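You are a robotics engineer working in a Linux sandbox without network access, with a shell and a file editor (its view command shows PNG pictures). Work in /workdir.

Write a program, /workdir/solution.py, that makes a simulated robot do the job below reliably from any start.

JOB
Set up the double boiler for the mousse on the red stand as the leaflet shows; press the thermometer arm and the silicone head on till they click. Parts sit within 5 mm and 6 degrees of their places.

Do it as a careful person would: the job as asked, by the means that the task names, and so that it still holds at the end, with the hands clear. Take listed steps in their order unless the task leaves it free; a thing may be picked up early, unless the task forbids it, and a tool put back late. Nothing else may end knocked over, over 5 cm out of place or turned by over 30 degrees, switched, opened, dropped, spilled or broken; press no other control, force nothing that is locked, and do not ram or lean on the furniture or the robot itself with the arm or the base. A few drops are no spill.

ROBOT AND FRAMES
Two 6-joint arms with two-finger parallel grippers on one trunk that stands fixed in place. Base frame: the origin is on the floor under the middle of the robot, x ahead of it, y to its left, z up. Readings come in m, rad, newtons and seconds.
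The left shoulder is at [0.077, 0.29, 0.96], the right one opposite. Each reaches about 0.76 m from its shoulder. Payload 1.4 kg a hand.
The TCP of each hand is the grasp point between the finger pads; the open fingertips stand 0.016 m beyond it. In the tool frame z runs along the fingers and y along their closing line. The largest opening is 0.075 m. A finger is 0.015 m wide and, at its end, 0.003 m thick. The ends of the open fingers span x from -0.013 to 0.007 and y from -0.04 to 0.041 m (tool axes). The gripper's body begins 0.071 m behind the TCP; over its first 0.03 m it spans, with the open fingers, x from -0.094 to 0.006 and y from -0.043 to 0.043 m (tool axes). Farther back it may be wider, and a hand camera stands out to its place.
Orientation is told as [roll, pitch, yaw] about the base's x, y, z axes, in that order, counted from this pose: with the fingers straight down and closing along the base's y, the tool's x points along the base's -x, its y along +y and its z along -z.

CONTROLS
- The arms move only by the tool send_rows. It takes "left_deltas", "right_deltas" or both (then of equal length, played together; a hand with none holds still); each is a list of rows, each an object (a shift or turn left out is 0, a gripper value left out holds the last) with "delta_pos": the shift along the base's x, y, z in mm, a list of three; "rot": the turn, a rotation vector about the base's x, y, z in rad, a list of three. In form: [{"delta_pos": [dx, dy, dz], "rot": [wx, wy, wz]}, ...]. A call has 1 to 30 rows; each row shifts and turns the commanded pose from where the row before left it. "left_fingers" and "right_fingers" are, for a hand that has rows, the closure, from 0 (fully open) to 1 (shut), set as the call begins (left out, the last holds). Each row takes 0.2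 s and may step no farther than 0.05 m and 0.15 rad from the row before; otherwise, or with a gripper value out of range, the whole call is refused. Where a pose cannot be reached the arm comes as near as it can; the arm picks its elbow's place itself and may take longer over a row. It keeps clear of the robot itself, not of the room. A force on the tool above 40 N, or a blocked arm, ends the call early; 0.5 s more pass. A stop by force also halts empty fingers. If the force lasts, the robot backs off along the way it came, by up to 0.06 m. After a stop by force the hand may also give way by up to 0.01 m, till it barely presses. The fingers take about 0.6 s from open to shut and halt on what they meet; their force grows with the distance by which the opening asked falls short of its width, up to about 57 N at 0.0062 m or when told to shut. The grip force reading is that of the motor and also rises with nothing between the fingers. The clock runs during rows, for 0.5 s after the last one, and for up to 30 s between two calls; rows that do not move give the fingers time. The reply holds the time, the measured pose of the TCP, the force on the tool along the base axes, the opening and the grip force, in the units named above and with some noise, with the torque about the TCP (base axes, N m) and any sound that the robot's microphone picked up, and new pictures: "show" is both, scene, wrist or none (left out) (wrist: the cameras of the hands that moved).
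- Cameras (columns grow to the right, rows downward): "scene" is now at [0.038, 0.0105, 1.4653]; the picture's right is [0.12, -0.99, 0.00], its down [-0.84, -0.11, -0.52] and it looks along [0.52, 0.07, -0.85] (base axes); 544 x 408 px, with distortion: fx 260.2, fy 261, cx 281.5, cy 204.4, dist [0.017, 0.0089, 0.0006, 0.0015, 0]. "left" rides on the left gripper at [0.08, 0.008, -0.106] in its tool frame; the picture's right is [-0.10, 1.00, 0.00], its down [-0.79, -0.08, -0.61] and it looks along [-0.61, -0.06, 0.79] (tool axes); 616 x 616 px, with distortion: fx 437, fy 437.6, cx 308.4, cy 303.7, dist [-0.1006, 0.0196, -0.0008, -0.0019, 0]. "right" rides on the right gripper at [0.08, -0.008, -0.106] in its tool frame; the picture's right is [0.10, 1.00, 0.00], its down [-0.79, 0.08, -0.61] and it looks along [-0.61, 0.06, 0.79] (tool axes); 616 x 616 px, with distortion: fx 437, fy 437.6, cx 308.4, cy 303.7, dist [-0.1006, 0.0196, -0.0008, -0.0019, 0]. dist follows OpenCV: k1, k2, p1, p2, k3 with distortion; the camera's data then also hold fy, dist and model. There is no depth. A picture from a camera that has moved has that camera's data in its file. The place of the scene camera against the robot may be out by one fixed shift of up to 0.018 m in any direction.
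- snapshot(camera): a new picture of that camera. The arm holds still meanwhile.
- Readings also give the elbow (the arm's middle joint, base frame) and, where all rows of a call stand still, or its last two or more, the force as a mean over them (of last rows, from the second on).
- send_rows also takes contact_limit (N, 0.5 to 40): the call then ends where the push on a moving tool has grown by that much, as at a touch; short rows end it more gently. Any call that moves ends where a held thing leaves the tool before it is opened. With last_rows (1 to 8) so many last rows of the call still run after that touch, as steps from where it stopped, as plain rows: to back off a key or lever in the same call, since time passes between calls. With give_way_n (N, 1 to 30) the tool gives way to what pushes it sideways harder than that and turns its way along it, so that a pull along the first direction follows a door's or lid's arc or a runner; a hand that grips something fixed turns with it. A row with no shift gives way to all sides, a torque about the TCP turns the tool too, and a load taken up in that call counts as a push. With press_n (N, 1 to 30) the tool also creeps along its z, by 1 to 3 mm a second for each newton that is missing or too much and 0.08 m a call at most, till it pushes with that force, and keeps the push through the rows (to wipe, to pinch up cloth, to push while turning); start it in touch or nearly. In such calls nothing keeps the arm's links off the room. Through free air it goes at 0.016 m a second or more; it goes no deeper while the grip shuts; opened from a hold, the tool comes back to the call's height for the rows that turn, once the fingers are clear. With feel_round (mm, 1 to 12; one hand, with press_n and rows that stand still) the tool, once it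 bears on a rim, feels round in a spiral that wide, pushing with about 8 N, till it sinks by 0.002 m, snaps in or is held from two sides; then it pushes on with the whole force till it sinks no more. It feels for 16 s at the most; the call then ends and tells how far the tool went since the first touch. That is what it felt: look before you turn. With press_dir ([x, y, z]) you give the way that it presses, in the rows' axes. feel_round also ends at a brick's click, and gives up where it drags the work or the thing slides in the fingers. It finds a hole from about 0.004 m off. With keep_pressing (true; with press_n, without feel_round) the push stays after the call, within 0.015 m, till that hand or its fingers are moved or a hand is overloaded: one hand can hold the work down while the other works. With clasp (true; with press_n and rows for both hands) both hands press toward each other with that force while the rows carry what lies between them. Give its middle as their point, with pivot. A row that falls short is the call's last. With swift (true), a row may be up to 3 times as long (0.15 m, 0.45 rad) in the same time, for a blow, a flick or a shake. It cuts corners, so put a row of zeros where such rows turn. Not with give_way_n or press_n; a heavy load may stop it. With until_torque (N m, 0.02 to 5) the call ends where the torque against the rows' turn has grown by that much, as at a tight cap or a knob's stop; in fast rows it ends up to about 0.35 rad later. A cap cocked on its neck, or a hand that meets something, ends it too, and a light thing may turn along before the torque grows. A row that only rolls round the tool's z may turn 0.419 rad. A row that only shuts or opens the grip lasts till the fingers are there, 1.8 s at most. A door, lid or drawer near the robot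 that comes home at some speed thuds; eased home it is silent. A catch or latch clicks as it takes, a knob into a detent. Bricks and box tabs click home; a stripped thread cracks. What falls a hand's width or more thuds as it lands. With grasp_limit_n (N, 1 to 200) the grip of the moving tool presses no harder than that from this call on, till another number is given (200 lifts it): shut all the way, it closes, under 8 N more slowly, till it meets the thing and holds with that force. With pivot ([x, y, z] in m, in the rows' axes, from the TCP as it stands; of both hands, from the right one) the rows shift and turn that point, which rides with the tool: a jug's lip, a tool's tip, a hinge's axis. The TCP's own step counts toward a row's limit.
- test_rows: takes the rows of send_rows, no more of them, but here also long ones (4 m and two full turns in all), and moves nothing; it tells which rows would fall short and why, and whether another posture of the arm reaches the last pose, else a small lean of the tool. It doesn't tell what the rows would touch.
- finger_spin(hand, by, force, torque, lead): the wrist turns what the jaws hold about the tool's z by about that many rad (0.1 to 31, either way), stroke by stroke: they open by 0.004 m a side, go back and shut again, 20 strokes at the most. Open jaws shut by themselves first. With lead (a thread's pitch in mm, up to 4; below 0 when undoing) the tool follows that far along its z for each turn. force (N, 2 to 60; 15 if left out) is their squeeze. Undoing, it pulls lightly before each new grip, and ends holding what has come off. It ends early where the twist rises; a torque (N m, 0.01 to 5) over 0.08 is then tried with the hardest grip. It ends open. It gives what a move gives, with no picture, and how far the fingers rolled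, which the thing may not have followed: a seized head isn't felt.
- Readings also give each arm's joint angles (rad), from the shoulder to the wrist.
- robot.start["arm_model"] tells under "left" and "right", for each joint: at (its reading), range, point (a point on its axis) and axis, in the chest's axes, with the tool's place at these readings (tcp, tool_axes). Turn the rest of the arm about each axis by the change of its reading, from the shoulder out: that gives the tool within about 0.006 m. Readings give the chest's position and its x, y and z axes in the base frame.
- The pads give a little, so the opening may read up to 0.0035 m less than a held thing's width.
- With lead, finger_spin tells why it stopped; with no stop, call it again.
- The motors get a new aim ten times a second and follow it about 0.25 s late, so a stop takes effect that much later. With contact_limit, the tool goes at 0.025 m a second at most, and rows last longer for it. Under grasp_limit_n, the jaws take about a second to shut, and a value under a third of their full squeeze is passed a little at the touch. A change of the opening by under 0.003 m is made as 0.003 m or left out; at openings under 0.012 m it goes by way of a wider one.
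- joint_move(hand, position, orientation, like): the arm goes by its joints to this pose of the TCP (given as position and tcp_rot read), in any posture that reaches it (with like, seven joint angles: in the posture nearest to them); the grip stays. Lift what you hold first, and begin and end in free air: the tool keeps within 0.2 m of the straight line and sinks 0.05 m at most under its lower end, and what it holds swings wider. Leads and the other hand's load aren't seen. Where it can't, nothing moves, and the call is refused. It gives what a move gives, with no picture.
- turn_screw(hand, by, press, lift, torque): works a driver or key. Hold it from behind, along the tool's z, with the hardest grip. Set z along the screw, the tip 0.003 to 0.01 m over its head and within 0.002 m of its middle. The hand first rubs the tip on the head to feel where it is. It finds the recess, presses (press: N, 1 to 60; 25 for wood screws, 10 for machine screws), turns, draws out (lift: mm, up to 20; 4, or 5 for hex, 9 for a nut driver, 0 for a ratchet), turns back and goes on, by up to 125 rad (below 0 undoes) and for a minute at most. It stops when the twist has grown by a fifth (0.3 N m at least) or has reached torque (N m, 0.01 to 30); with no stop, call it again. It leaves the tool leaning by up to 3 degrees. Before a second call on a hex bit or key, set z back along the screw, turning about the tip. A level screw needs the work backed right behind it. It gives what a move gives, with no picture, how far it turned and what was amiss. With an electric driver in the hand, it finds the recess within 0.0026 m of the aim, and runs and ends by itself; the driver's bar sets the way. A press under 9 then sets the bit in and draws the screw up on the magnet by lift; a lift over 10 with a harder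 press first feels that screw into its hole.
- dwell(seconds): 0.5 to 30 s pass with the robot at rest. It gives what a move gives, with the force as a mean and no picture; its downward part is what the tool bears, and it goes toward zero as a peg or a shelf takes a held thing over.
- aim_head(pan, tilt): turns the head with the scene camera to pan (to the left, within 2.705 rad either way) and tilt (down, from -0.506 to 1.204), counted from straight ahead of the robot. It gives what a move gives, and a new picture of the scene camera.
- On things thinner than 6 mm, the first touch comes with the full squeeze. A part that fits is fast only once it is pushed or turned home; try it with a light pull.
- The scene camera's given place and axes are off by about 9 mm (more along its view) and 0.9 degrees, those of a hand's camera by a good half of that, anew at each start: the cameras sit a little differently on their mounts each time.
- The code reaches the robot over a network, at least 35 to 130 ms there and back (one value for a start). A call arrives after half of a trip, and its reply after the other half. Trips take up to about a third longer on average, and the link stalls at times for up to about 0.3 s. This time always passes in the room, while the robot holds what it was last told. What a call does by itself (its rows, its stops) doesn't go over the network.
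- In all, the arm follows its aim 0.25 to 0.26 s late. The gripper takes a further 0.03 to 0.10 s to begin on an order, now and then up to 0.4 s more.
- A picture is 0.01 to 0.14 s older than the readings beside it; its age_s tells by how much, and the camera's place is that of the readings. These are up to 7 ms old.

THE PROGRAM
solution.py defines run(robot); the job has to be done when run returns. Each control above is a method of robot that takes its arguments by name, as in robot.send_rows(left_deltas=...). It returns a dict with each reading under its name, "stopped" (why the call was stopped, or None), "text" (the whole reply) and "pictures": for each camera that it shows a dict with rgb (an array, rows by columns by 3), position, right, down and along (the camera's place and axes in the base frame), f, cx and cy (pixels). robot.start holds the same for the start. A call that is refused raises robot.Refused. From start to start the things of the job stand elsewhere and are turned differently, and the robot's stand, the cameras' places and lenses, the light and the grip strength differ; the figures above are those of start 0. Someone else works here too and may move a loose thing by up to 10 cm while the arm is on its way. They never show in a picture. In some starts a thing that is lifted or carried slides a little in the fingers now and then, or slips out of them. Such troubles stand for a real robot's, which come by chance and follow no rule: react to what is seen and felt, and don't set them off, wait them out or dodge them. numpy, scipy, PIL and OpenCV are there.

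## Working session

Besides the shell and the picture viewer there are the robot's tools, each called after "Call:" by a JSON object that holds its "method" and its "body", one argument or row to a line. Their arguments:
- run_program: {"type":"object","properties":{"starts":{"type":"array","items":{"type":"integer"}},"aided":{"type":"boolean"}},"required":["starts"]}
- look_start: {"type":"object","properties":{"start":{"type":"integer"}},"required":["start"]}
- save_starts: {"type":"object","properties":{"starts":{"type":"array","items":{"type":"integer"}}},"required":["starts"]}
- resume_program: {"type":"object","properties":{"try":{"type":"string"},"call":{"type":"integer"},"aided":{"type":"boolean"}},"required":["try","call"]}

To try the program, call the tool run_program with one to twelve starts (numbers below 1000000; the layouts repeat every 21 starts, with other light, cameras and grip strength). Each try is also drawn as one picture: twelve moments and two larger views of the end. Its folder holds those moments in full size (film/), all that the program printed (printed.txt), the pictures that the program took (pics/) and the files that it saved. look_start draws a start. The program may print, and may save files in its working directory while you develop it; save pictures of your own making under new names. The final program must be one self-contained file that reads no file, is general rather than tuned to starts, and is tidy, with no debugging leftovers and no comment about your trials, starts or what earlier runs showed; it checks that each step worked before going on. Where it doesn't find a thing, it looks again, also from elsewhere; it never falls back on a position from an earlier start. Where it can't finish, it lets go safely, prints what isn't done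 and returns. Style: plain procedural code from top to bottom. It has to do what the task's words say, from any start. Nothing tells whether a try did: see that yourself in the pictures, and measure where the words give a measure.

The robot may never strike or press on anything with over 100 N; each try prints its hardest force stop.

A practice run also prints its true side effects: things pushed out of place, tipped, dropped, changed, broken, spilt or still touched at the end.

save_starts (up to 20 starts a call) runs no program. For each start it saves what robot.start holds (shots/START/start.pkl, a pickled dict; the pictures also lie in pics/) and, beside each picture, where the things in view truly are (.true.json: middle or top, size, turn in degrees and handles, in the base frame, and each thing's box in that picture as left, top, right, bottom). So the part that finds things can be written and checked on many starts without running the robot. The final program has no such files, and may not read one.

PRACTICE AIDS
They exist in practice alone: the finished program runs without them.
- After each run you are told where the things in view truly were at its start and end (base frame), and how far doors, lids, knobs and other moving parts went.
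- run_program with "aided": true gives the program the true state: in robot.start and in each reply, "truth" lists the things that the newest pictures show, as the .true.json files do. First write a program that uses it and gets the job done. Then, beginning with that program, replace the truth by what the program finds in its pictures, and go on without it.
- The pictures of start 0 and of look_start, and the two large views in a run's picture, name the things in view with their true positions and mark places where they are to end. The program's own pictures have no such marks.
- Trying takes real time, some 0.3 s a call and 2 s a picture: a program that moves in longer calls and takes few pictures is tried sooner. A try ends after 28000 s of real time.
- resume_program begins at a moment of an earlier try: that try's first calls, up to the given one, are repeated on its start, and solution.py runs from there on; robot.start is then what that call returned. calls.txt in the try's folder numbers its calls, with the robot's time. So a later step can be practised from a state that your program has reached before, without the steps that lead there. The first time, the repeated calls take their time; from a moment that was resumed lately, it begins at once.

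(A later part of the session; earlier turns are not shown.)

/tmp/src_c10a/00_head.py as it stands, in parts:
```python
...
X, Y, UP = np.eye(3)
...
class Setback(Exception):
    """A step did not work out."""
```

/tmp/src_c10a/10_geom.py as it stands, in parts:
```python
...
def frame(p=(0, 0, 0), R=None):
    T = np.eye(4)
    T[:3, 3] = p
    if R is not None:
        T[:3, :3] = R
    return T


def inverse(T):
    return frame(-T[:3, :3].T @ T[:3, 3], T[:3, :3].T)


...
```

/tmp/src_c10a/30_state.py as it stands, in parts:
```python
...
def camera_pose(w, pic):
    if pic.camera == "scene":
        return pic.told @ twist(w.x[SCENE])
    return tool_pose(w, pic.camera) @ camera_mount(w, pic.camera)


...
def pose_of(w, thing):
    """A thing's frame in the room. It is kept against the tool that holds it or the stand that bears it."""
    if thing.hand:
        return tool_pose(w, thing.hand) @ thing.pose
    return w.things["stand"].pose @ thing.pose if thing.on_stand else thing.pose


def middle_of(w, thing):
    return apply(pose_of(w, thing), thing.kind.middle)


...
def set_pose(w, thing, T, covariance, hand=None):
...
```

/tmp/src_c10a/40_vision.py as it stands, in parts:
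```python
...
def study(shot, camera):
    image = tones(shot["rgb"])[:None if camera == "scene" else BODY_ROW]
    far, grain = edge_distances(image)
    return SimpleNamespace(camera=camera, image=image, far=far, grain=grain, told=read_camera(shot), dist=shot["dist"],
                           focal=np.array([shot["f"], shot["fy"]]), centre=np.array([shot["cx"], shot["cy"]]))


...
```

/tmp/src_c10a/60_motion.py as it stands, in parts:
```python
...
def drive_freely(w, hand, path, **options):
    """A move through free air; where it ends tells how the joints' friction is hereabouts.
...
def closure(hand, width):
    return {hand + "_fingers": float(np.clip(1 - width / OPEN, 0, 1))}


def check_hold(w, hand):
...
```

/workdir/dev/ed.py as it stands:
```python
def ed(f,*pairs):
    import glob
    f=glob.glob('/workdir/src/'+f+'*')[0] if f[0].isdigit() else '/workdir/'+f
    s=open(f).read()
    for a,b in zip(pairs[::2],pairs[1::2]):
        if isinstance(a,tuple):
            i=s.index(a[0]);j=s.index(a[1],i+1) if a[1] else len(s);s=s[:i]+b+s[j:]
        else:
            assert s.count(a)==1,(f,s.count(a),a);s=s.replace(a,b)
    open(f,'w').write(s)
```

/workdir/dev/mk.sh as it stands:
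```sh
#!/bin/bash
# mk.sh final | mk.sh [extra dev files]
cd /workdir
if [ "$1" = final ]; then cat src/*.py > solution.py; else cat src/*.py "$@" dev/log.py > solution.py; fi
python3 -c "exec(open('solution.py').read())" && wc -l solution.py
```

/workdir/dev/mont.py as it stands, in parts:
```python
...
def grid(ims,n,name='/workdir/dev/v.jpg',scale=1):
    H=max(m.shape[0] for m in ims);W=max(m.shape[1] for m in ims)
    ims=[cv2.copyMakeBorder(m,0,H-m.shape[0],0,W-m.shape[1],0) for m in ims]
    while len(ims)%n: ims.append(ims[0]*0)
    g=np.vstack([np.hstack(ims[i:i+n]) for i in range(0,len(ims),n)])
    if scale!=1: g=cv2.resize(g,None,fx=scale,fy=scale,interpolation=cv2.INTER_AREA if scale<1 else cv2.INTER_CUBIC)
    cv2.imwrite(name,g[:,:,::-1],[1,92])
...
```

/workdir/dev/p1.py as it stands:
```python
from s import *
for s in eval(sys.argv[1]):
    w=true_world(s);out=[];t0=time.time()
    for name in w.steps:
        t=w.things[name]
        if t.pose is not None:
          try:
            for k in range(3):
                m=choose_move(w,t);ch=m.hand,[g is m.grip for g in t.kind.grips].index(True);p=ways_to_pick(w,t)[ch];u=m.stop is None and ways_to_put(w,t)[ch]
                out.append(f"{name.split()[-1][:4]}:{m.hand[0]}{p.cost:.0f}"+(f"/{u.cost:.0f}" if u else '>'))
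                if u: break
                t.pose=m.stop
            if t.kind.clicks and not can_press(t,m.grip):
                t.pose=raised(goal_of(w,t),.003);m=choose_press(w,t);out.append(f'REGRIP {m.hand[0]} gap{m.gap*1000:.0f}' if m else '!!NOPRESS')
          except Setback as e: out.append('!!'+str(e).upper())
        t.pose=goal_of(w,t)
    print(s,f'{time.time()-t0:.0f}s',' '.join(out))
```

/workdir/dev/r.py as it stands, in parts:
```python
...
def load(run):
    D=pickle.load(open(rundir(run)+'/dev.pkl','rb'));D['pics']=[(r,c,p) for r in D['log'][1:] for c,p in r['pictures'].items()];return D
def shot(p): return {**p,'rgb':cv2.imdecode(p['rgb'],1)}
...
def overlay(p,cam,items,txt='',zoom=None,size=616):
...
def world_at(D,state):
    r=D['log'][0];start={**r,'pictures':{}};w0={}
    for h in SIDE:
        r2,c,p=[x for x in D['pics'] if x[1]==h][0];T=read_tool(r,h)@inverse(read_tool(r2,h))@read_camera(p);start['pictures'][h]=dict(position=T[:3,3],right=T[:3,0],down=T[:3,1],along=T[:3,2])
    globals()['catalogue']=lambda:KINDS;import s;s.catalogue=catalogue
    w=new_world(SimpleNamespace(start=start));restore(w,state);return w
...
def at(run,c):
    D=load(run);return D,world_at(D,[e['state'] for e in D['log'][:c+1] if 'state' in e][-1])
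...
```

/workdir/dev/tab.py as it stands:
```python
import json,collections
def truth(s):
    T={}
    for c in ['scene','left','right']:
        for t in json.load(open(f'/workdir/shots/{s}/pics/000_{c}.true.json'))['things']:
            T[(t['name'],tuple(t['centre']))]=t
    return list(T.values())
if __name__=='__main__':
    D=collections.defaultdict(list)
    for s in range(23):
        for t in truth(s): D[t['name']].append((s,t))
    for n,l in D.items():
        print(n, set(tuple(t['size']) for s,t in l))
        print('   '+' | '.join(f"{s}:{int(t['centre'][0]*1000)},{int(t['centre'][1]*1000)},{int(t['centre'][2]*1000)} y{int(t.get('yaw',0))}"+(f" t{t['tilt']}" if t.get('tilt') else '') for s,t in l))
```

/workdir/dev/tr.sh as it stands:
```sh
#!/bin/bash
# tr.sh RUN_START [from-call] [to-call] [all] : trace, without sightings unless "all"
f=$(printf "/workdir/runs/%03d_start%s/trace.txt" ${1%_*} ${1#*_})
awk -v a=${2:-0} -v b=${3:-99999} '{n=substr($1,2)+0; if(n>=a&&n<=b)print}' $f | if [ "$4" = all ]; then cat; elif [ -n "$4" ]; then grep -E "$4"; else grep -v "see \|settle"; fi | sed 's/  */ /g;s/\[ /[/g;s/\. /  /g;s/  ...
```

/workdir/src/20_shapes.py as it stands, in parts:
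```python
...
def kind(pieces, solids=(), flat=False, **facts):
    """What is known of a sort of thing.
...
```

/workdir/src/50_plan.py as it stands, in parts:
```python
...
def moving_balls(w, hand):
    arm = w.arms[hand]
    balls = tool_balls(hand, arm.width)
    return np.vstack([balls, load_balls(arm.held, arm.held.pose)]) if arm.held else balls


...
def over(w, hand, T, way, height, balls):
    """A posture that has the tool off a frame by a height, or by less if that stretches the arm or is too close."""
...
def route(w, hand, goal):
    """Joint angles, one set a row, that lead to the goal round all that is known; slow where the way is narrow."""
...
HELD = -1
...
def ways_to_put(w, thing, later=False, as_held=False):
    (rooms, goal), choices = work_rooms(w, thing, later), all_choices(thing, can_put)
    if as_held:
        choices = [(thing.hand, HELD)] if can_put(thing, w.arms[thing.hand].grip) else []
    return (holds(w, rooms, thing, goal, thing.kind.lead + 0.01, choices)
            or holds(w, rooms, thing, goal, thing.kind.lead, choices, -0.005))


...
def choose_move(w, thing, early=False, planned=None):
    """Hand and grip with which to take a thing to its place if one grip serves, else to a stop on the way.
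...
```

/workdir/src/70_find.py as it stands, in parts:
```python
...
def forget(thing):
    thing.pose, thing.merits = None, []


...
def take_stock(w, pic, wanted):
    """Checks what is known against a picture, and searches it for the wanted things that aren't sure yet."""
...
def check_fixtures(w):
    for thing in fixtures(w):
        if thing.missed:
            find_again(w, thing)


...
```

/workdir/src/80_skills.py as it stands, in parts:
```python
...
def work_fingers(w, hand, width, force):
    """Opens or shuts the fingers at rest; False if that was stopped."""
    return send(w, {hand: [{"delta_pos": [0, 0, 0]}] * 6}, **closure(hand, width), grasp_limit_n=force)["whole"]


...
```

```bash
cd /workdir/dev; cat > drop.py <<'E'
# ==== dev: let things go in the first carry
_carry = carry; _dropped = set()
CHANCES = {"pot": .3, "bowl": .3, "cup": .3, "chunk 1": .4, "chunk 2": .4, "chunk 3": .4}
def carry(w, thing):
    rng = np.random.default_rng(int(abs(w.robot.start["left_position"][0] * 1e4 + w.robot.start["right_position"][1] * 1e7)) + int(thing.at[0]))
    if thing.name not in _dropped:
        _dropped.add(thing.name)
        hand = thing.hand
        way = ways_to_put(w, thing, as_held=True).get((hand, HELD))
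        if way and rng.random() < CHANCES.get(thing.name, 1):
            path = route(w, hand, over(w, hand, way.pose @ inverse(thing.pose), UP, thing.kind.lead + 0.025, moving_balls(w, hand)))
            k = min(rng.integers(3, 9), len(path) - 2)
            drive_freely(w, hand, path[:k])
            print("TEST DROP", thing.name, (middle_of(w, thing) * 1000).round())
            drive_freely(w, hand, path[k:k + 2], **closure(hand, w.arms[hand].width + 0.012))
            work_fingers(w, hand, 0, 10)
            check_hold(w, hand)
    _carry(w, thing)
_bring = bring
def bring(w, thing, early=False):
    try:
        if thing.name + "!" not in _dropped and w.steps[thing.name][0] + "!" not in _dropped: _bring(w, thing, early)
    except Setback as s:
        print(s); _dropped.add(thing.name + "!")
        if thing.name in ("pot", "bowl") or thing.hand: raise
        if thing.lost: set_pose(w, thing, frame([1, -1, 0]), np.eye(6) * 1e-6)
E
cat > /tmp/e3.py <<'E'
from ed import ed
ed('10','''def tilt_of(T):
    return np.degrees(np.arccos(np.clip(T[2, 2], -1, 1)))


''','')
ed('90',"""    for _ in range(10):
        try:
            check_fixtures(w)
""","""    unseen = 0
    for _ in range(10):
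        try:
            check_fixtures(w)
""",
"""            thing.missed = True
            if thing.hand:
                break
""","""            thing.missed = True
            unseen += isinstance(setback, Unseen)
            if thing.hand or unseen == 4:
                break
""")
ed('70',"""raise Setback(f"the {thing.name} is not to be seen")""","""raise Unseen(f"the {thing.name} is not to be seen")""")
ed('00','''    """A step did not work out."""
''','''    """A step did not work out."""


class Unseen(Setback):
    """A search of the whole table did not turn a thing up."""
''')
E
PYTHONPATH=. python3 /tmp/e3.py; cat >> s.py <<'E'
def tilt_of(T): return np.degrees(np.arccos(np.clip(T[2, 2], -1, 1)))
E
cat > q14.py <<'E'
# q14.py RUN name "[pics]": search afresh in logged pictures; then plan
from r import *
D=load(sys.argv[1]);n=sys.argv[2];ims=[]
for i in eval(sys.argv[3]):
    r,c,p=D['pics'][i];w=world_at(D,r['state']);pic=study(shot(p),c);t=w.things[n];forget(t);t0=time.time();take_stock(w,pic,[t])
    if t.pose is None: print(i,'none');continue
    print(i,np.round(t.merits,2),middle_of(w,t)*1000,'up',pose_of(w,t)[2,:3],f'{time.time()-t0:.1f}s');last=w
    ims.append(overlay(p,c,[(n,inverse(camera_pose(w,pic))@pose_of(w,t),1)],str(i),zoom=0,size=330))
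if ims: grid(ims[:12],4)
if sys.argv[4:]:
    w=last;w.clutter=0;t=w.things[n];m=choose_move(w,t);print(m.hand,m.grip.centre,m.gap,m.stop)
E
python3 q14.py 36_96 "spatula handle" "[166,193,212,234]" plan; python3 p1.py "[0,12,18]" | cut -c1-250
```

```text
166 [0.89] [ 557.41 -219.09  749.42] up [-0.02  1.   -0.01] 4.4s
193 [0.92] [ 556.81 -218.97  750.16] up [-0.01  1.   -0.  ] 4.4s
212 [0.91] [ 555.57 -218.48  750.28] up [-0.  1.  0.] 3.8s
234 [0.86] [ 554.87 -218.98  750.57] up [ 0.02  1.   -0.  ] 6.3s
right [ 0.   -0.    0.08] 0.013037867241348734 [[ 0.04  0.03  1.    0.43]
 [-0.77 -0.64  0.05 -0.23]
 [ 0.64 -0.77  0.    0.75]
 [ 0.    0.    0.    1.  ]]
0 7s pot:l1/0 bowl:l0/1 1:l1/1 2:l2/4 3:l4/16 cup:r0/1 arm:r1> arm:l3/3 REGRIP r gap8 ther:l5/1 hand:r0> hand:r2/0 head:r2/0 spat:r1> spat:l1/1
12 10s pot:l1/1 bowl:l0/1 1:l2/1 2:l1/8 3:l1/9 cup:r0/1 arm:l2> arm:l4/4 REGRIP l gap8 ther:r8> ther:r1/1 hand:r0> hand:l2/5 head:r1/0 spat:r0> spat:l1/1
18 13s pot:l1/1 bowl:l0/1 1:l1/1 2:l2> 2:l1/2 3:l1/2 cup:r1/1 arm:r6> arm:l1/3 ther:l4> ther:r1/0 hand:r2/1 head:r2/1 spat:r0/2
```

```bash
cd /workdir/dev; ./mk.sh dev/drop.py
```

```text
2280 solution.py
```

Call:
{"method": "run_program", "body": {
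  "starts": [106,107,108,110,113,115,116,117],
  "aided": true
}}

```text
start 106: the program ran to its end; ended at 1425 s after 639 calls; force stops 0; side effects: none; picture: runs/037_start106/film.png
truly, at the start (base frame, m): pot stand middle [0.466, -0.052, 0.821], turned -91.0 degrees; small steel pot middle [0.364, 0.303, 0.776], turned 79.0 degrees; small glass bowl middle [0.582, 0.264, 0.773], turned -170.0 degrees; chocolate chunk middle [0.32, -0.027, 0.756], turned -162.0 degrees; chocolate chunk middle [0.311, 0.055, 0.752], turned -115.0 degrees; chocolate chunk middle [0.33, -0.189, 0.748], turned 83.0 degrees; yolk cup middle [0.316, 0.132, 0.761], turned 33.0 degrees; beech spatula middle [0.413, -0.462, 0.763], turned -84.0 degrees; spatula handle middle [0.41, -0.402, 0.764], turned -84.0 degrees; dial thermometer middle [0.543, -0.322, 0.755], turned -178.0 degrees; silicone head middle [0.337, -0.339, 0.765], turned -84.0 degrees; thermometer arm middle [0.434, -0.328, 0.755], turned -174.0 degrees; chocolate platter middle [0.323, -0.05, 0.744], turned -90.0 degrees; utensil rest middle [0.415, -0.393, 0.793], turned -84.0 degrees; door lever middle [0.139, 0.472, 1.021], turned to -0.0 degrees (shut 0.0, open 40.0)
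truly, at the end (base frame, m): pot stand middle [0.466, -0.052, 0.821], turned -91.0 degrees; small steel pot middle [0.467, 0.032, 0.784], turned -92.0 degrees; small glass bowl middle [0.467, 0.031, 0.815], turned 158.0 degrees; chocolate chunk middle [0.467, 0.054, 0.795], turned 180.0 degrees; chocolate chunk middle [0.488, 0.019, 0.795], turned -122.0 degrees; chocolate chunk middle [0.45, 0.02, 0.795], turned -152.0 degrees; yolk cup middle [0.424, -0.149, 0.769], turned 19.0 degrees; beech spatula middle [0.517, -0.119, 0.863], turned -88.0 degrees; spatula handle middle [0.517, -0.185, 0.837], turned -88.0 degrees; dial thermometer middle [0.467, -0.005, 0.867], turned -99.0 degrees; silicone head middle [0.516, -0.185, 0.936], turned 92.0 degrees; thermometer arm middle [0.466, -0.041, 0.897], turned -91.0 degrees; door lever middle [0.139, 0.472, 1.021], turned to -0.0 degrees (shut 0.0, open 40.0); utensil rest middle [0.415, -0.393, 0.793], turned -84.0 degrees
truly, parts that move: door lever turns from 0 (shut) to 40 (open) degrees: -0 at the start, -0 to -0 on the way, -0 at the end
TEST DROP chunk 3 [318.  52. 835.]
the chunk 3 slipped out of the fingers
TEST DROP thermometer arm [ 418. -292.  807.]
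the thermometer arm slipped out of the fingers
TEST DROP thermometer [ 563. -234.  840.]
the thermometer slipped out of the fingers
TEST DROP spatula handle [ 377. -360.  839.]
the spatula handle slipped out of the fingers
TEST DROP silicone head [ 417. -284.  854.]
the silicone head slipped out of the fingers
TEST DROP beech spatula [ 337. -457.  905.]
the beech spatula slipped out of the fingers
The double boiler is set up.

start 107: the program ran to its end; ended at 1505 s after 712 calls; force stops 0; side effects: none; picture: runs/037_start107/film.png
truly, at the start (base frame, m): pot stand middle [0.472, -0.023, 0.821], turned -91.0 degrees; small steel pot middle [0.321, 0.339, 0.776], turned 77.0 degrees; small glass bowl middle [0.719, 0.347, 0.773], turned -140.0 degrees; chocolate chunk middle [0.32, -0.16, 0.748], turned -144.0 degrees; chocolate chunk middle [0.31, 0.037, 0.756], turned -100.0 degrees; chocolate chunk middle [0.289, -0.047, 0.753], turned 15.0 degrees; yolk cup middle [0.307, 0.159, 0.761], turned 128.0 degrees; beech spatula middle [0.417, -0.402, 0.763], turned -91.0 degrees; spatula handle middle [0.422, -0.342, 0.764], turned -91.0 degrees; dial thermometer middle [0.466, -0.252, 0.755], turned 140.0 degrees; silicone head middle [0.357, -0.27, 0.765], turned -91.0 degrees; chocolate platter middle [0.321, -0.009, 0.744], turned -79.0 degrees; utensil rest middle [0.428, -0.334, 0.793], turned -91.0 degrees
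truly, at the end (base frame, m): pot stand middle [0.472, -0.023, 0.821], turned -91.0 degrees; small steel pot middle [0.473, 0.062, 0.784], turned -91.0 degrees; small glass bowl middle [0.475, 0.062, 0.815], turned -127.0 degrees; chocolate chunk middle [0.452, 0.05, 0.795], turned -61.0 degrees; chocolate chunk middle [0.474, 0.084, 0.795], turned -91.0 degrees; chocolate chunk middle [0.494, 0.048, 0.795], turned 58.0 degrees; yolk cup middle [0.353, 0.09, 0.766], turned -147.0 degrees; beech spatula middle [0.523, -0.091, 0.863], turned 87.0 degrees; spatula handle middle [0.522, -0.156, 0.837], turned -89.0 degrees; dial thermometer middle [0.459, -0.248, 0.755], turned 139.0 degrees; silicone head middle [0.522, -0.156, 0.936], turned -88.0 degrees; thermometer arm middle [0.355, 0.266, 0.747], turned 93.0 degrees; door lever middle [0.139, 0.522, 1.021], turned to -0.0 degrees (shut 0.0, open 40.0); utensil rest middle [0.428, -0.334, 0.793], turned -91.0 degrees
truly, parts that move: door lever turns from 0 (shut) to 40 (open) degrees: -0 at the start, -0 to -0 on the way, -0 at the end
TEST DROP chunk 2 [ 363. -113.  828.]
the chunk 2 slipped out of the fingers
TEST DROP chunk 3 [316. -26. 816.]
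the chunk 3 slipped out of the fingers
TEST DROP cup [346.  76. 894.]
the cup slipped out of the fingers
the cup is not to be seen
the cup is not to be seen
the cup is not to be seen
the cup is not to be seen
the cup could not be put in its place
no way to bring the thermometer arm to its place
no way to bring the thermometer arm to its place
no way to bring the thermometer arm to its place
the thermometer arm is not where it was
the thermometer arm is not where it was
the thermometer arm is not where it was
the thermometer arm is not where it was
the thermometer arm is not where it was
the thermometer arm is not where it was
TEST DROP thermometer arm [345. 253. 841.]
the thermometer arm slipped out of the fingers
the thermometer arm could not be put in its place
TEST DROP spatula handle [ 435. -319.  819.]
the spatula handle slipped out of the fingers
TEST DROP silicone head [ 476. -248.  861.]
the silicone head slipped out of the fingers
TEST DROP beech spatula [ 449. -329.  896.]
the beech spatula slipped out of the fingers
Not done: cup, thermometer arm, thermometer

start 108: the program ran to its end; ended at 1825 s after 887 calls; force stops 0; side effects: db wooden on the floor; picture: runs/037_start108/film.png
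truly, at the start (base frame, m): pot stand middle [0.523, 0.042, 0.821], turned -90.0 degrees; small steel pot middle [0.4, 0.393, 0.776], turned -95.0 degrees; small glass bowl middle [0.623, 0.362, 0.773], turned -90.0 degrees; chocolate chunk middle [0.398, -0.113, 0.748], turned -21.0 degrees; chocolate chunk middle [0.644, 0.126, 0.748], turned -89.0 degrees; chocolate chunk middle [0.332, 0.074, 0.753], turned 61.0 degrees; yolk cup middle [0.365, 0.211, 0.761], turned -98.0 degrees; beech spatula middle [0.506, -0.359, 0.763], turned -84.0 degrees; spatula handle middle [0.504, -0.299, 0.764], turned -84.0 degrees; dial thermometer middle [0.526, -0.239, 0.759], turned 77.0 degrees; silicone head middle [0.431, -0.235, 0.765], turned -84.0 degrees; thermometer arm middle [0.33, -0.239, 0.747], turned -88.0 degrees; chocolate platter middle [0.373, 0.05, 0.744], turned -90.0 degrees; utensil rest middle [0.509, -0.29, 0.793], turned -84.0 degrees
truly, at the end (base frame, m): pot stand middle [0.523, 0.042, 0.821], turned -90.0 degrees; small steel pot middle [0.522, 0.127, 0.784], turned 90.0 degrees; small glass bowl middle [0.523, 0.126, 0.815], turned -103.0 degrees; chocolate chunk middle [0.523, 0.148, 0.795], turned -92.0 degrees; chocolate chunk middle [0.503, 0.113, 0.795], turned -60.0 degrees; chocolate chunk middle [0.543, 0.114, 0.795], turned 149.0 degrees; yolk cup middle [0.481, -0.056, 0.769], turned -135.0 degrees; beech spatula middle [0.343, -0.501, 0.003], turned -35.0 degrees; spatula handle middle [0.574, -0.091, 0.837], turned -90.0 degrees; dial thermometer middle [0.526, -0.253, 0.759], turned 89.0 degrees; silicone head middle [0.574, -0.091, 0.936], turned -88.0 degrees; thermometer arm middle [0.523, 0.053, 0.895], turned -90.0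 degrees; door lever middle [0.189, 0.572, 1.021], turned to -0.0 degrees (shut 0.0, open 40.0); utensil rest middle [0.509, -0.29, 0.793], turned -84.0 degrees
truly, parts that move: door lever turns from 0 (shut) to 40 (open) degrees: -0 at the start, -0 to -0 on the way, -0 at the end
TEST DROP pot [433. 350. 844.]
the pot slipped out of the fingers
TEST DROP chunk 2 [539. 264. 894.]
the chunk 2 slipped out of the fingers
TEST DROP thermometer arm [441. -83. 927.]
the thermometer arm slipped out of the fingers
the thermometer arm could not be put in its place
TEST DROP spatula handle [ 476. -316.  835.]
the spatula handle slipped out of the fingers
TEST DROP silicone head [ 468. -216.  827.]
the silicone head slipped out of the fingers
TEST DROP beech spatula [ 526. -421.  927.]
the beech spatula slipped out of the fingers
the beech spatula is not to be seen
the beech spatula is not to be seen
the beech spatula is not to be seen
the beech spatula is not to be seen
the beech spatula could not be put in its place
Not done: thermometer arm, thermometer, beech spatula

start 110: the program ran to its end; ended at 1455 s after 623 calls; force stops 0; side effects: none; picture: runs/037_start110/film.png
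truly, at the start (base frame, m): pot stand middle [0.549, 0.037, 0.821], turned -93.0 degrees; small steel pot middle [0.41, 0.443, 0.776], turned -177.0 degrees; small glass bowl middle [0.654, 0.392, 0.773], turned -56.0 degrees; chocolate chunk middle [0.405, 0.133, 0.753], turned -11.0 degrees; chocolate chunk middle [0.385, 0.027, 0.756], turned -11.0 degrees; chocolate chunk middle [0.384, -0.12, 0.748], turned -27.0 degrees; yolk cup middle [0.435, 0.276, 0.761], turned -68.0 degrees; beech spatula middle [0.46, -0.347, 0.763], turned -91.0 degrees; spatula handle middle [0.465, -0.287, 0.764], turned -91.0 degrees; dial thermometer middle [0.602, -0.288, 0.755], turned 123.0 degrees; silicone head middle [0.4, -0.215, 0.765], turned -91.0 degrees; thermometer arm middle [0.498, -0.217, 0.755], turned 179.0 degrees; chocolate platter middle [0.366, 0.076, 0.744], turned -90.0 degrees; utensil rest middle [0.471, -0.279, 0.793], turned -91.0 degrees
truly, at the end (base frame, m): pot stand middle [0.549, 0.037, 0.821], turned -93.0 degrees; small steel pot middle [0.555, 0.121, 0.784], turned 87.0 degrees; small glass bowl middle [0.556, 0.122, 0.815], turned -81.0 degrees; chocolate chunk middle [0.572, 0.109, 0.795], turned -32.0 degrees; chocolate chunk middle [0.534, 0.108, 0.795], turned 116.0 degrees; chocolate chunk middle [0.554, 0.143, 0.795], turned -94.0 degrees; yolk cup middle [0.503, -0.056, 0.769], turned -31.0 degrees; beech spatula middle [0.598, -0.031, 0.863], turned -90.0 degrees; spatula handle middle [0.595, -0.097, 0.837], turned -95.0 degrees; dial thermometer middle [0.6, -0.285, 0.755], turned 122.0 degrees; silicone head middle [0.595, -0.097, 0.936], turned -95.0 degrees; thermometer arm middle [0.504, -0.063, 0.797], turned -75.0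 degrees; door lever middle [0.189, 0.572, 1.021], turned to -0.0 degrees (shut 0.0, open 40.0); utensil rest middle [0.471, -0.279, 0.793], turned -91.0 degrees
truly, parts that move: door lever turns from 0 (shut) to 40 (open) degrees: -0 at the start, -0 to -0 on the way, -0 at the end
TEST DROP chunk 2 [427.  49. 842.]
the chunk 2 slipped out of the fingers
TEST DROP thermometer arm [501. -54. 904.]
the thermometer arm slipped out of the fingers
the thermometer arm is not to be seen
the thermometer arm is not to be seen
the thermometer arm is not to be seen
the thermometer arm is not to be seen
the thermometer arm could not be put in its place
TEST DROP spatula handle [ 463. -267.  854.]
the spatula handle slipped out of the fingers
TEST DROP silicone head [ 533. -138.  908.]
the silicone head slipped out of the fingers
TEST DROP beech spatula [ 472. -309.  867.]
the beech spatula slipped out of the fingers
Not done: thermometer arm, thermometer

start 113: the program ran to its end; ended at 1882 s after 877 calls; force stops 0; side effects: none; picture: runs/037_start113/film.png
truly, at the start (base frame, m): pot stand middle [0.472, -0.018, 0.821], turned -92.0 degrees; small steel pot middle [0.388, 0.315, 0.776], turned -93.0 degrees; small glass bowl middle [0.665, 0.295, 0.773], turned 87.0 degrees; chocolate chunk middle [0.272, 0.29, 0.748], turned -11.0 degrees; chocolate chunk middle [0.336, -0.21, 0.748], turned 138.0 degrees; chocolate chunk middle [0.324, -0.149, 0.748], turned 14.0 degrees; yolk cup middle [0.29, 0.131, 0.761], turned -75.0 degrees; beech spatula middle [0.397, -0.471, 0.763], turned -92.0 degrees; spatula handle middle [0.403, -0.411, 0.764], turned -92.0 degrees; dial thermometer middle [0.542, -0.34, 0.755], turned 85.0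 degrees; silicone head middle [0.34, -0.338, 0.765], turned -92.0 degrees; thermometer arm middle [0.438, -0.342, 0.755], turned 178.0 degrees; chocolate platter middle [0.316, -0.017, 0.744], turned -98.0 degrees; utensil rest middle [0.409, -0.404, 0.793], turned -92.0 degrees; door lever middle [0.139, 0.472, 1.021], turned to -0.0 degrees (shut 0.0, open 40.0); double boiler leaflet middle [0.691, -0.054, 0.873], turned -88.0 degrees
truly, at the end (base frame, m): pot stand middle [0.472, -0.018, 0.821], turned -92.0 degrees; small steel pot middle [0.475, 0.067, 0.784], turned 89.0 degrees; small glass bowl middle [0.475, 0.065, 0.815], turned 83.0 degrees; chocolate chunk middle [0.496, 0.053, 0.795], turned -122.0 degrees; chocolate chunk middle [0.454, 0.055, 0.795], turned -151.0 degrees; chocolate chunk middle [0.475, 0.088, 0.795], turned -92.0 degrees; yolk cup middle [0.427, -0.114, 0.769], turned -171.0 degrees; beech spatula middle [0.522, -0.087, 0.863], turned -88.0 degrees; spatula handle middle [0.521, -0.152, 0.837], turned -93.0 degrees; dial thermometer middle [0.543, -0.34, 0.755], turned 85.0 degrees; silicone head middle [0.521, -0.152, 0.936], turned -90.0 degrees; thermometer arm middle [0.472, -0.007, 0.895], turned -92.0 degrees; door lever middle [0.139, 0.472, 1.021], turned to -0.0 degrees (shut 0.0, open 40.0); utensil rest middle [0.409, -0.404, 0.793], turned -92.0 degrees
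truly, parts that move: door lever turns from 0 (shut) to 40 (open) degrees: -0 at the start, -0 to -0 on the way, -0 at the end
TEST DROP chunk 1 [424. -12. 894.]
the chunk 1 slipped out of the fingers
the chunk 1 lies differently
the chunk 1 lies differently
the chunk 1 is not where it was
the chunk 1 lies differently
the chunk 1 could not be put in its place
TEST DROP cup [325.  19. 868.]
the cup slipped out of the fingers
TEST DROP thermometer arm [ 425. -392.  875.]
the thermometer arm slipped out of the fingers
the thermometer arm could not be put in its place
TEST DROP spatula handle [ 439. -394.  825.]
the spatula handle slipped out of the fingers
TEST DROP silicone head [ 403. -311.  815.]
the silicone head slipped out of the fingers
TEST DROP beech spatula [ 428. -450.  847.]
the beech spatula slipped out of the fingers
Not done: thermometer arm, thermometer

start 115: the program ran to its end; ended at 1645 s after 754 calls; force stops 0; side effects: none; picture: runs/037_start115/film.png
truly, at the start (base frame, m): pot stand middle [0.565, 0.039, 0.821], turned -93.0 degrees; small steel pot middle [0.418, 0.425, 0.776], turned 176.0 degrees; small glass bowl middle [0.636, 0.412, 0.773], turned -1.0 degrees; chocolate chunk middle [0.363, -0.001, 0.753], turned -92.0 degrees; chocolate chunk middle [0.368, 0.152, 0.756], turned -16.0 degrees; chocolate chunk middle [0.343, -0.063, 0.748], turned -60.0 degrees; yolk cup middle [0.379, 0.231, 0.761], turned -67.0 degrees; beech spatula middle [0.466, -0.358, 0.763], turned -87.0 degrees; spatula handle middle [0.466, -0.298, 0.764], turned -87.0 degrees; dial thermometer middle [0.708, -0.229, 0.751], turned -131.0 degrees; silicone head middle [0.396, -0.231, 0.765], turned -87.0 degrees; thermometer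 arm middle [0.494, -0.225, 0.755], turned -177.0 degrees; chocolate platter middle [0.39, 0.07, 0.744], turned -80.0 degrees; utensil rest middle [0.472, -0.29, 0.793], turned -87.0 degrees
truly, at the end (base frame, m): pot stand middle [0.565, 0.039, 0.821], turned -93.0 degrees; small steel pot middle [0.571, 0.122, 0.784], turned 87.0 degrees; small glass bowl middle [0.57, 0.122, 0.815], turned -41.0 degrees; chocolate chunk middle [0.548, 0.111, 0.795], turned -64.0 degrees; chocolate chunk middle [0.569, 0.145, 0.795], turned -92.0 degrees; chocolate chunk middle [0.586, 0.11, 0.795], turned -34.0 degrees; yolk cup middle [0.519, -0.055, 0.769], turned -16.0 degrees; beech spatula middle [0.614, -0.031, 0.863], turned -91.0 degrees; spatula handle middle [0.61, -0.096, 0.837], turned -92.0 degrees; dial thermometer middle [0.569, 0.087, 0.867], turned 176.0 degrees; silicone head middle [0.611, -0.096, 0.936], turned -91.0 degrees; thermometer arm middle [0.566, 0.05, 0.897], turned -93.0 degrees; door lever middle [0.189, 0.572, 1.021], turned to -0.0 degrees (shut 0.0, open 40.0); utensil rest middle [0.472, -0.29, 0.793], turned -87.0 degrees
truly, parts that move: door lever turns from 0 (shut) to 40 (open) degrees: -0 at the start, -0 to -0 on the way, -0 at the end
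TEST DROP pot [459. 385. 830.]
the pot slipped out of the fingers
TEST DROP bowl [629. 345. 885.]
the bowl slipped out of the fingers
TEST DROP chunk 2 [443. 153. 875.]
the chunk 2 slipped out of the fingers
the cup is not where it was
TEST DROP thermometer arm [ 475. -117.  857.]
the thermometer arm slipped out of the fingers
the fingers did not get hold of the thermometer arm
the fingers did not get hold of the thermometer
TEST DROP thermometer [478. -97. 808.]
the thermometer slipped out of the fingers
TEST DROP spatula handle [ 522. -289.  822.]
the spatula handle slipped out of the fingers
TEST DROP silicone head [ 529. -178.  867.]
the silicone head slipped out of the fingers
TEST DROP beech spatula [ 465. -365.  932.]
the beech spatula slipped out of the fingers
The double boiler is set up.

start 116: the program ran to its end; ended at 1574 s after 704 calls; force stops 1, the hardest at 40 N; side effects: none; picture: runs/037_start116/film.png
truly, at the start (base frame, m): pot stand middle [0.483, -0.008, 0.821], turned -90.0 degrees; small steel pot middle [0.362, 0.345, 0.776], turned -90.0 degrees; small glass bowl middle [0.59, 0.337, 0.773], turned -142.0 degrees; chocolate chunk middle [0.356, -0.027, 0.756], turned 23.0 degrees; chocolate chunk middle [0.339, -0.153, 0.748], turned -2.0 degrees; chocolate chunk middle [0.279, 0.115, 0.748], turned 123.0 degrees; yolk cup middle [0.347, 0.161, 0.761], turned 154.0 degrees; beech spatula middle [0.458, -0.398, 0.763], turned -89.0 degrees; spatula handle middle [0.461, -0.338, 0.764], turned -89.0 degrees; dial thermometer middle [0.522, -0.223, 0.759], turned 171.0 degrees; silicone head middle [0.394, -0.268, 0.765], turned -89.0 degrees; thermometer arm middle [0.626, -0.348, 0.751], turned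 107.0 degrees; chocolate platter middle [0.338, -0.027, 0.744], turned -84.0 degrees; utensil rest middle [0.467, -0.33, 0.793], turned -89.0 degrees; door lever middle [0.139, 0.522, 1.021], turned to -0.0 degrees (shut 0.0, open 40.0); double boiler leaflet middle [0.727, 0.0, 0.873], turned -90.0 degrees
truly, at the end (base frame, m): pot stand middle [0.483, -0.008, 0.821], turned -90.0 degrees; small steel pot middle [0.482, 0.077, 0.784], turned 92.0 degrees; small glass bowl middle [0.482, 0.075, 0.815], turned -159.0 degrees; chocolate chunk middle [0.503, 0.063, 0.795], turned 61.0 degrees; chocolate chunk middle [0.482, 0.097, 0.795], turned 0.0 degrees; chocolate chunk middle [0.463, 0.063, 0.795], turned -150.0 degrees; yolk cup middle [0.442, -0.106, 0.769], turned 139.0 degrees; beech spatula middle [0.535, -0.075, 0.863], turned -87.0 degrees; spatula handle middle [0.536, -0.14, 0.837], turned -90.0 degrees; dial thermometer middle [0.482, 0.041, 0.867], turned 66.0 degrees; silicone head middle [0.536, -0.14, 0.936], turned -92.0 degrees; thermometer arm middle [0.483, 0.003, 0.897], turned -90.0 degrees; door lever middle [0.139, 0.522, 1.021], turned to -0.0 degrees (shut 0.0, open 40.0); utensil rest middle [0.467, -0.33, 0.793], turned -89.0 degrees
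truly, parts that move: door lever turns from 0 (shut) to 40 (open) degrees: -0 at the start, -0 to -0 on the way, -0 at the end; door turns from 0 (shut) to 100 (open) degrees: 0 at the start, 0 to 0 on the way, 0 at the end
TEST DROP pot [368. 317. 821.]
the pot slipped out of the fingers
the bowl is not where it was
TEST DROP chunk 2 [329. 110. 877.]
the chunk 2 slipped out of the fingers
TEST DROP thermometer arm [360. 167. 910.]
the thermometer arm slipped out of the fingers
TEST DROP thermometer [ 507. -208.  878.]
the thermometer slipped out of the fingers
TEST DROP spatula handle [ 460. -336.  818.]
the spatula handle slipped out of the fingers
TEST DROP silicone head [ 465. -242.  846.]
the silicone head slipped out of the fingers
TEST DROP beech spatula [ 475. -368.  818.]
the beech spatula slipped out of the fingers
The double boiler is set up.

start 117: the program ran to its end; ended at 613 s after 248 calls; force stops 0; side effects: none; picture: runs/037_start117/film.png
truly, at the start (base frame, m): pot stand middle [0.587, -0.017, 0.821], turned -93.0 degrees; small steel pot middle [0.455, 0.322, 0.776], turned -88.0 degrees; small glass bowl middle [0.634, 0.326, 0.773], turned -94.0 degrees; chocolate chunk middle [0.368, 0.1, 0.748], turned -164.0 degrees; chocolate chunk middle [0.464, 0.188, 0.748], turned 5.0 degrees; chocolate chunk middle [0.37, -0.003, 0.748], turned -6.0 degrees; yolk cup middle [0.445, 0.121, 0.761], turned -103.0 degrees; beech spatula middle [0.55, -0.433, 0.763], turned -93.0 degrees; spatula handle middle [0.558, -0.373, 0.764], turned -93.0 degrees; dial thermometer middle [0.69, -0.344, 0.755], turned 132.0 degrees; silicone head middle [0.496, -0.298, 0.765], turned -93.0 degrees; thermometer arm middle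 [0.422, -0.163, 0.752], turned 105.0 degrees; chocolate platter middle [0.423, -0.05, 0.744], turned -90.0 degrees; utensil rest middle [0.564, -0.365, 0.793], turned -93.0 degrees
truly, at the end (base frame, m): pot stand middle [0.587, -0.017, 0.821], turned -93.0 degrees; small steel pot middle [0.591, 0.064, 0.784], turned 89.0 degrees; small glass bowl middle [0.621, 0.212, 0.784], turned -114.0 degrees; chocolate chunk middle [0.368, 0.1, 0.748], turned -164.0 degrees; chocolate chunk middle [0.464, 0.188, 0.748], turned 5.0 degrees; chocolate chunk middle [0.37, -0.003, 0.748], turned -6.0 degrees; yolk cup middle [0.445, 0.121, 0.761], turned -103.0 degrees; beech spatula middle [0.55, -0.433, 0.763], turned -93.0 degrees; spatula handle middle [0.558, -0.373, 0.764], turned -93.0 degrees; dial thermometer middle [0.69, -0.344, 0.755], turned 132.0 degrees; silicone head middle [0.496, -0.298, 0.765], turned -93.0 degrees; thermometer arm middle [0.422, -0.163, 0.752], turned 105.0 degrees; door lever middle [0.239, 0.472, 1.021], turned to -0.0 degrees (shut 0.0, open 40.0); utensil rest middle [0.564, -0.365, 0.793], turned -93.0 degrees
truly, parts that move: door lever turns from 0 (shut) to 40 (open) degrees: -0 at the start, -0 to -0 on the way, -0 at the end
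TEST DROP bowl [617. 199. 874.]
the bowl slipped out of the fingers
the bowl is not to be seen
the bowl is not to be seen
the bowl is not to be seen
the bowl is not to be seen
the bowl could not be put in its place
the bowl could not be put in its place
Not done: bowl, chunk 1, chunk 2, chunk 3, cup, thermometer arm, thermometer, spatula handle, silicone head, beech spatula
```

```bash
cd /workdir/dev; ./tr.sh 37_107 | grep -i "th arm" | head -50 | cut -c1-150
```

```text
[31 p12] FOUND th arm left 12 [663.4 -321.2 746.9] [0.88] tilt 1
[379 p158] MOVE th arm right gap 8 grip [0 75.3 7 ] from [693 -292 735.] STOP [442 283 740.] q [-10 63 65 22 64 -37.]
[392 p162] SETBACK no way to bring the th arm to its place
[395 p164] SETBACK no way to bring the th arm to its place
[398 p166] SETBACK no way to bring the th arm to its place
[410 p169] AGAIN th arm
[412 p170] AGAIN done th arm [0.9 -6.3 0.2] 
[412 p170] MOVE th arm right gap 10 grip [0 75.3 7 ] from [695 -303 729.] STOP [387 208 740.] q [-6 62 65 24 77 -26.]
[414 p171] SETBACK the th arm is not where it was
[415 p171] AGAIN th arm
[417 p172] AGAIN done th arm [0.5 -0.4 -1.4] 
[417 p172] MOVE th arm right gap 9 grip [0 75.3 7 ] from [696 -304 728.] STOP [432 294 740.] q [-9 64 62 29 64 -46.]
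[419 p173] SETBACK the th arm is not where it was
[420 p173] AGAIN th arm
[422 p174] AGAIN done th arm [-0.5 0.1 0.7] 
[422 p174] MOVE th arm right gap 7 grip [0 75.3 7 ] from [696 -304 728.] STOP [292 -189 740.] q [-15 77 41 55 65 109.]
[425 p175] SETBACK the th arm is not where it was
[427 p175] AGAIN th arm
[429 p176] AGAIN done th arm [0.8 0.6 1.9] 
[429 p176] MOVE th arm right gap 4 grip [0 1 7.] from [697 -303 733.] STOP [383 218 740.] q [-5 77 39 28 67 -29.]
[443 p180] MOVE th arm right gap 0 grip [0 1 7.] from [698 -300 770.] STOP [383 218 740.] q [-5 70 45 27 64 -29.]
[452 p181] MOVE th arm left gap 12 grip [0 1 7.] from [382 220 741.] q [28 27 132 7 128 69.]
[455 p182] SETBACK the th arm is not where it was
[456 p182] AGAIN th arm
[458 p183] AGAIN done th arm [-0.4 -1.2 0.1] 
[458 p183] MOVE th arm left gap 12 grip [0 75.3 7 ] from [382 219 741.] q [37 28 126 28 120 94.]
[462 p185] SETBACK the th arm is not where it was
[463 p185] AGAIN th arm
[465 p186] AGAIN done th arm [0 -0 0.] 
[465 p186] MOVE th arm left gap 10 grip [0 35 7.] from [382 219 740.] q [37 30 131 15 135 82.]
[469 p188] SETBACK the th arm is not where it was
[470 p188] AGAIN th arm
[472 p189] AGAIN done th arm [-0.1 0 0 ] 
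[472 p189] MOVE th arm left gap 9 grip [0 75.3 7 ] from [382 219 740.] q [46 29 135 15 110 -97.]
[483 p193] MOVE th arm left gap 0 grip [0 75.3 7 ] from [393 207 775.] STOP [358 201 740.] q [46 22 133 23 110 -97.]
[492 p194] MOVE th arm right gap 9 grip [0 1 7.] from [359 202 739.] q [55 60 72 12 70 -26.]
[503 p198] MOVE th arm right gap 0 grip [0 1 7.] from [363 204 773.] q [55 58 66 21 70 -27.]
[506 p198] SETBACK the th arm slipped out of the fingers
[507 p198] SETBACK the th arm could not be put in its place
```

```bash
cd /workdir/dev; W=190 ./tr.sh 37_107 379 420 "thermometer arm|SETBACK" | head -40; python3 r.py 37_107 "[159,160,161,171,173,182,185,188]" 4 330 arm
```

```text
[379 p158] SETBACK the cup is not to be seen
[379 p158] SETBACK the cup could not be put in its place
[379 p158] MOVE th arm right gap 8 grip [0 75.3 7 ] from [693 -292 735.] STOP [442 283 740.] q [-10 63 65 22 64 -37.]
[382 p159] see r159 th arm m0.56 w0.50 s1 sh1.00 [-0.2 0.5 0.8] [-0 0.1 0.2]
[382 p159] see r159 th arm m0.65 w0.63 s1 sh1.00 wide [2.5 2.2 -5.2] [2.7 3.7 -0.8]
[384 p160] see r160 th arm m0.57 w0.54 s0 sh1.00 [0 0.4 0.5] [-0.1 0.3 0 ]
[384 p160] see r160 th arm m0.65 w0.58 s1 sh1.00 wide [-4.7 -1.2 2.5] [0.1 -3.8 0.8]
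[391 p161] see r161 th arm m0.51 w0.39 s1 sh0.59 [-1 1.2 -0.9] [1.2 0.7 1.5]
[391 p161] see r161 th arm m0.85 w0.44 s7 sh0.74 wide [-2.8 -2.6 -21.8] [14.8 -2.6 0 ]
[392 p162] SETBACK no way to bring the th arm to its place
[394 p163] see r163 th arm m0.76 w0.50 s0 sh0.44 [0 0 -0.] [0 -0 0.1]
[394 p163] see r163 th arm m0.84 w0.50 s0 sh0.42 wide [0.4 0.7 -0.3] [0 -0.1 0.2]
[395 p164] SETBACK no way to bring the th arm to its place
[397 p165] see r165 th arm m0.78 w0.53 s0 sh0.70 [0.1 0 -0 ] [0 -0 0.]
[397 p165] see r165 th arm m0.83 w0.54 s0 sh0.41 wide [-0.4 -0.1 0.1] [0 -0.1 0.2]
[398 p166] SETBACK no way to bring the th arm to its place
[400 p167] see r167 th arm m0.76 w0.52 s0 sh0.70 [0.1 0 -0.1] [0 -0 -0.]
[400 p167] see r167 th arm m0.82 w0.51 s0 sh0.67 wide [0.6 1 -0.4] [0 -0.1 0.2]
[403 p169] see r169 th arm m0.75 w0.56 s0 sh0.71 [0 -0 -0.] [0 0 0.]
[403 p169] see r169 th arm m0.83 w0.52 s0 sh0.41 wide [1.3 1.5 -0.2] [0 -0.1 0.2]
[410 p169] AGAIN th arm
[412 p170] see r170 th arm m0.37 w0.33 s0 sh1.00 [-0.4 0.3 -0.3] [0.1 0.1 0.7]
[412 p170] see r170 th arm m0.62 w0.53 s5 sh1.00 wide [5 -13.2 -2.6] [4.4 -0.1 -11.7]
[412 p170] AGAIN done th arm [0.9 -6.3 0.2] 
[412 p170] MOVE th arm right gap 10 grip [0 75.3 7 ] from [695 -303 729.] STOP [387 208 740.] q [-6 62 65 24 77 -26.]
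[414 p171] see r171 th arm m0.54 w0.50 s0 sh1.00 [0.1 0.2 -0.2] [-0.3 -0.6 -0.2]
[414 p171] see r171 th arm m0.61 w0.56 s0 sh1.00 wide [-0.9 -0.4 2.4] [-1.6 -1 -0.4]
[414 p171] SETBACK the th arm is not where it was
[415 p171] AGAIN th arm
[417 p172] see r172 th arm m0.63 w0.48 s2 sh1.00 [0.6 -1.5 -1.7] [-0.1 2.9 -0.6]
[417 p172] see r172 th arm m0.64 w0.52 s1 sh1.00 wide [1.1 -1.8 -2.9] [2.1 4.6 -0.9]
[417 p172] AGAIN done th arm [0.5 -0.4 -1.4] 
[417 p172] MOVE th arm right gap 9 grip [0 75.3 7 ] from [696 -304 728.] STOP [432 294 740.] q [-9 64 62 29 64 -46.]
[419 p173] see r173 th arm m0.41 w0.38 s0 sh1.00 [-0.2 0.2 1.1] [0.1 0.2 0.1]
[419 p173] see r173 th arm m0.60 w0.49 s1 sh1.00 wide [-0.6 3.1 4.8] [-3 -2 2.2]
[419 p173] SETBACK the th arm is not where it was
[420 p173] AGAIN th arm
```

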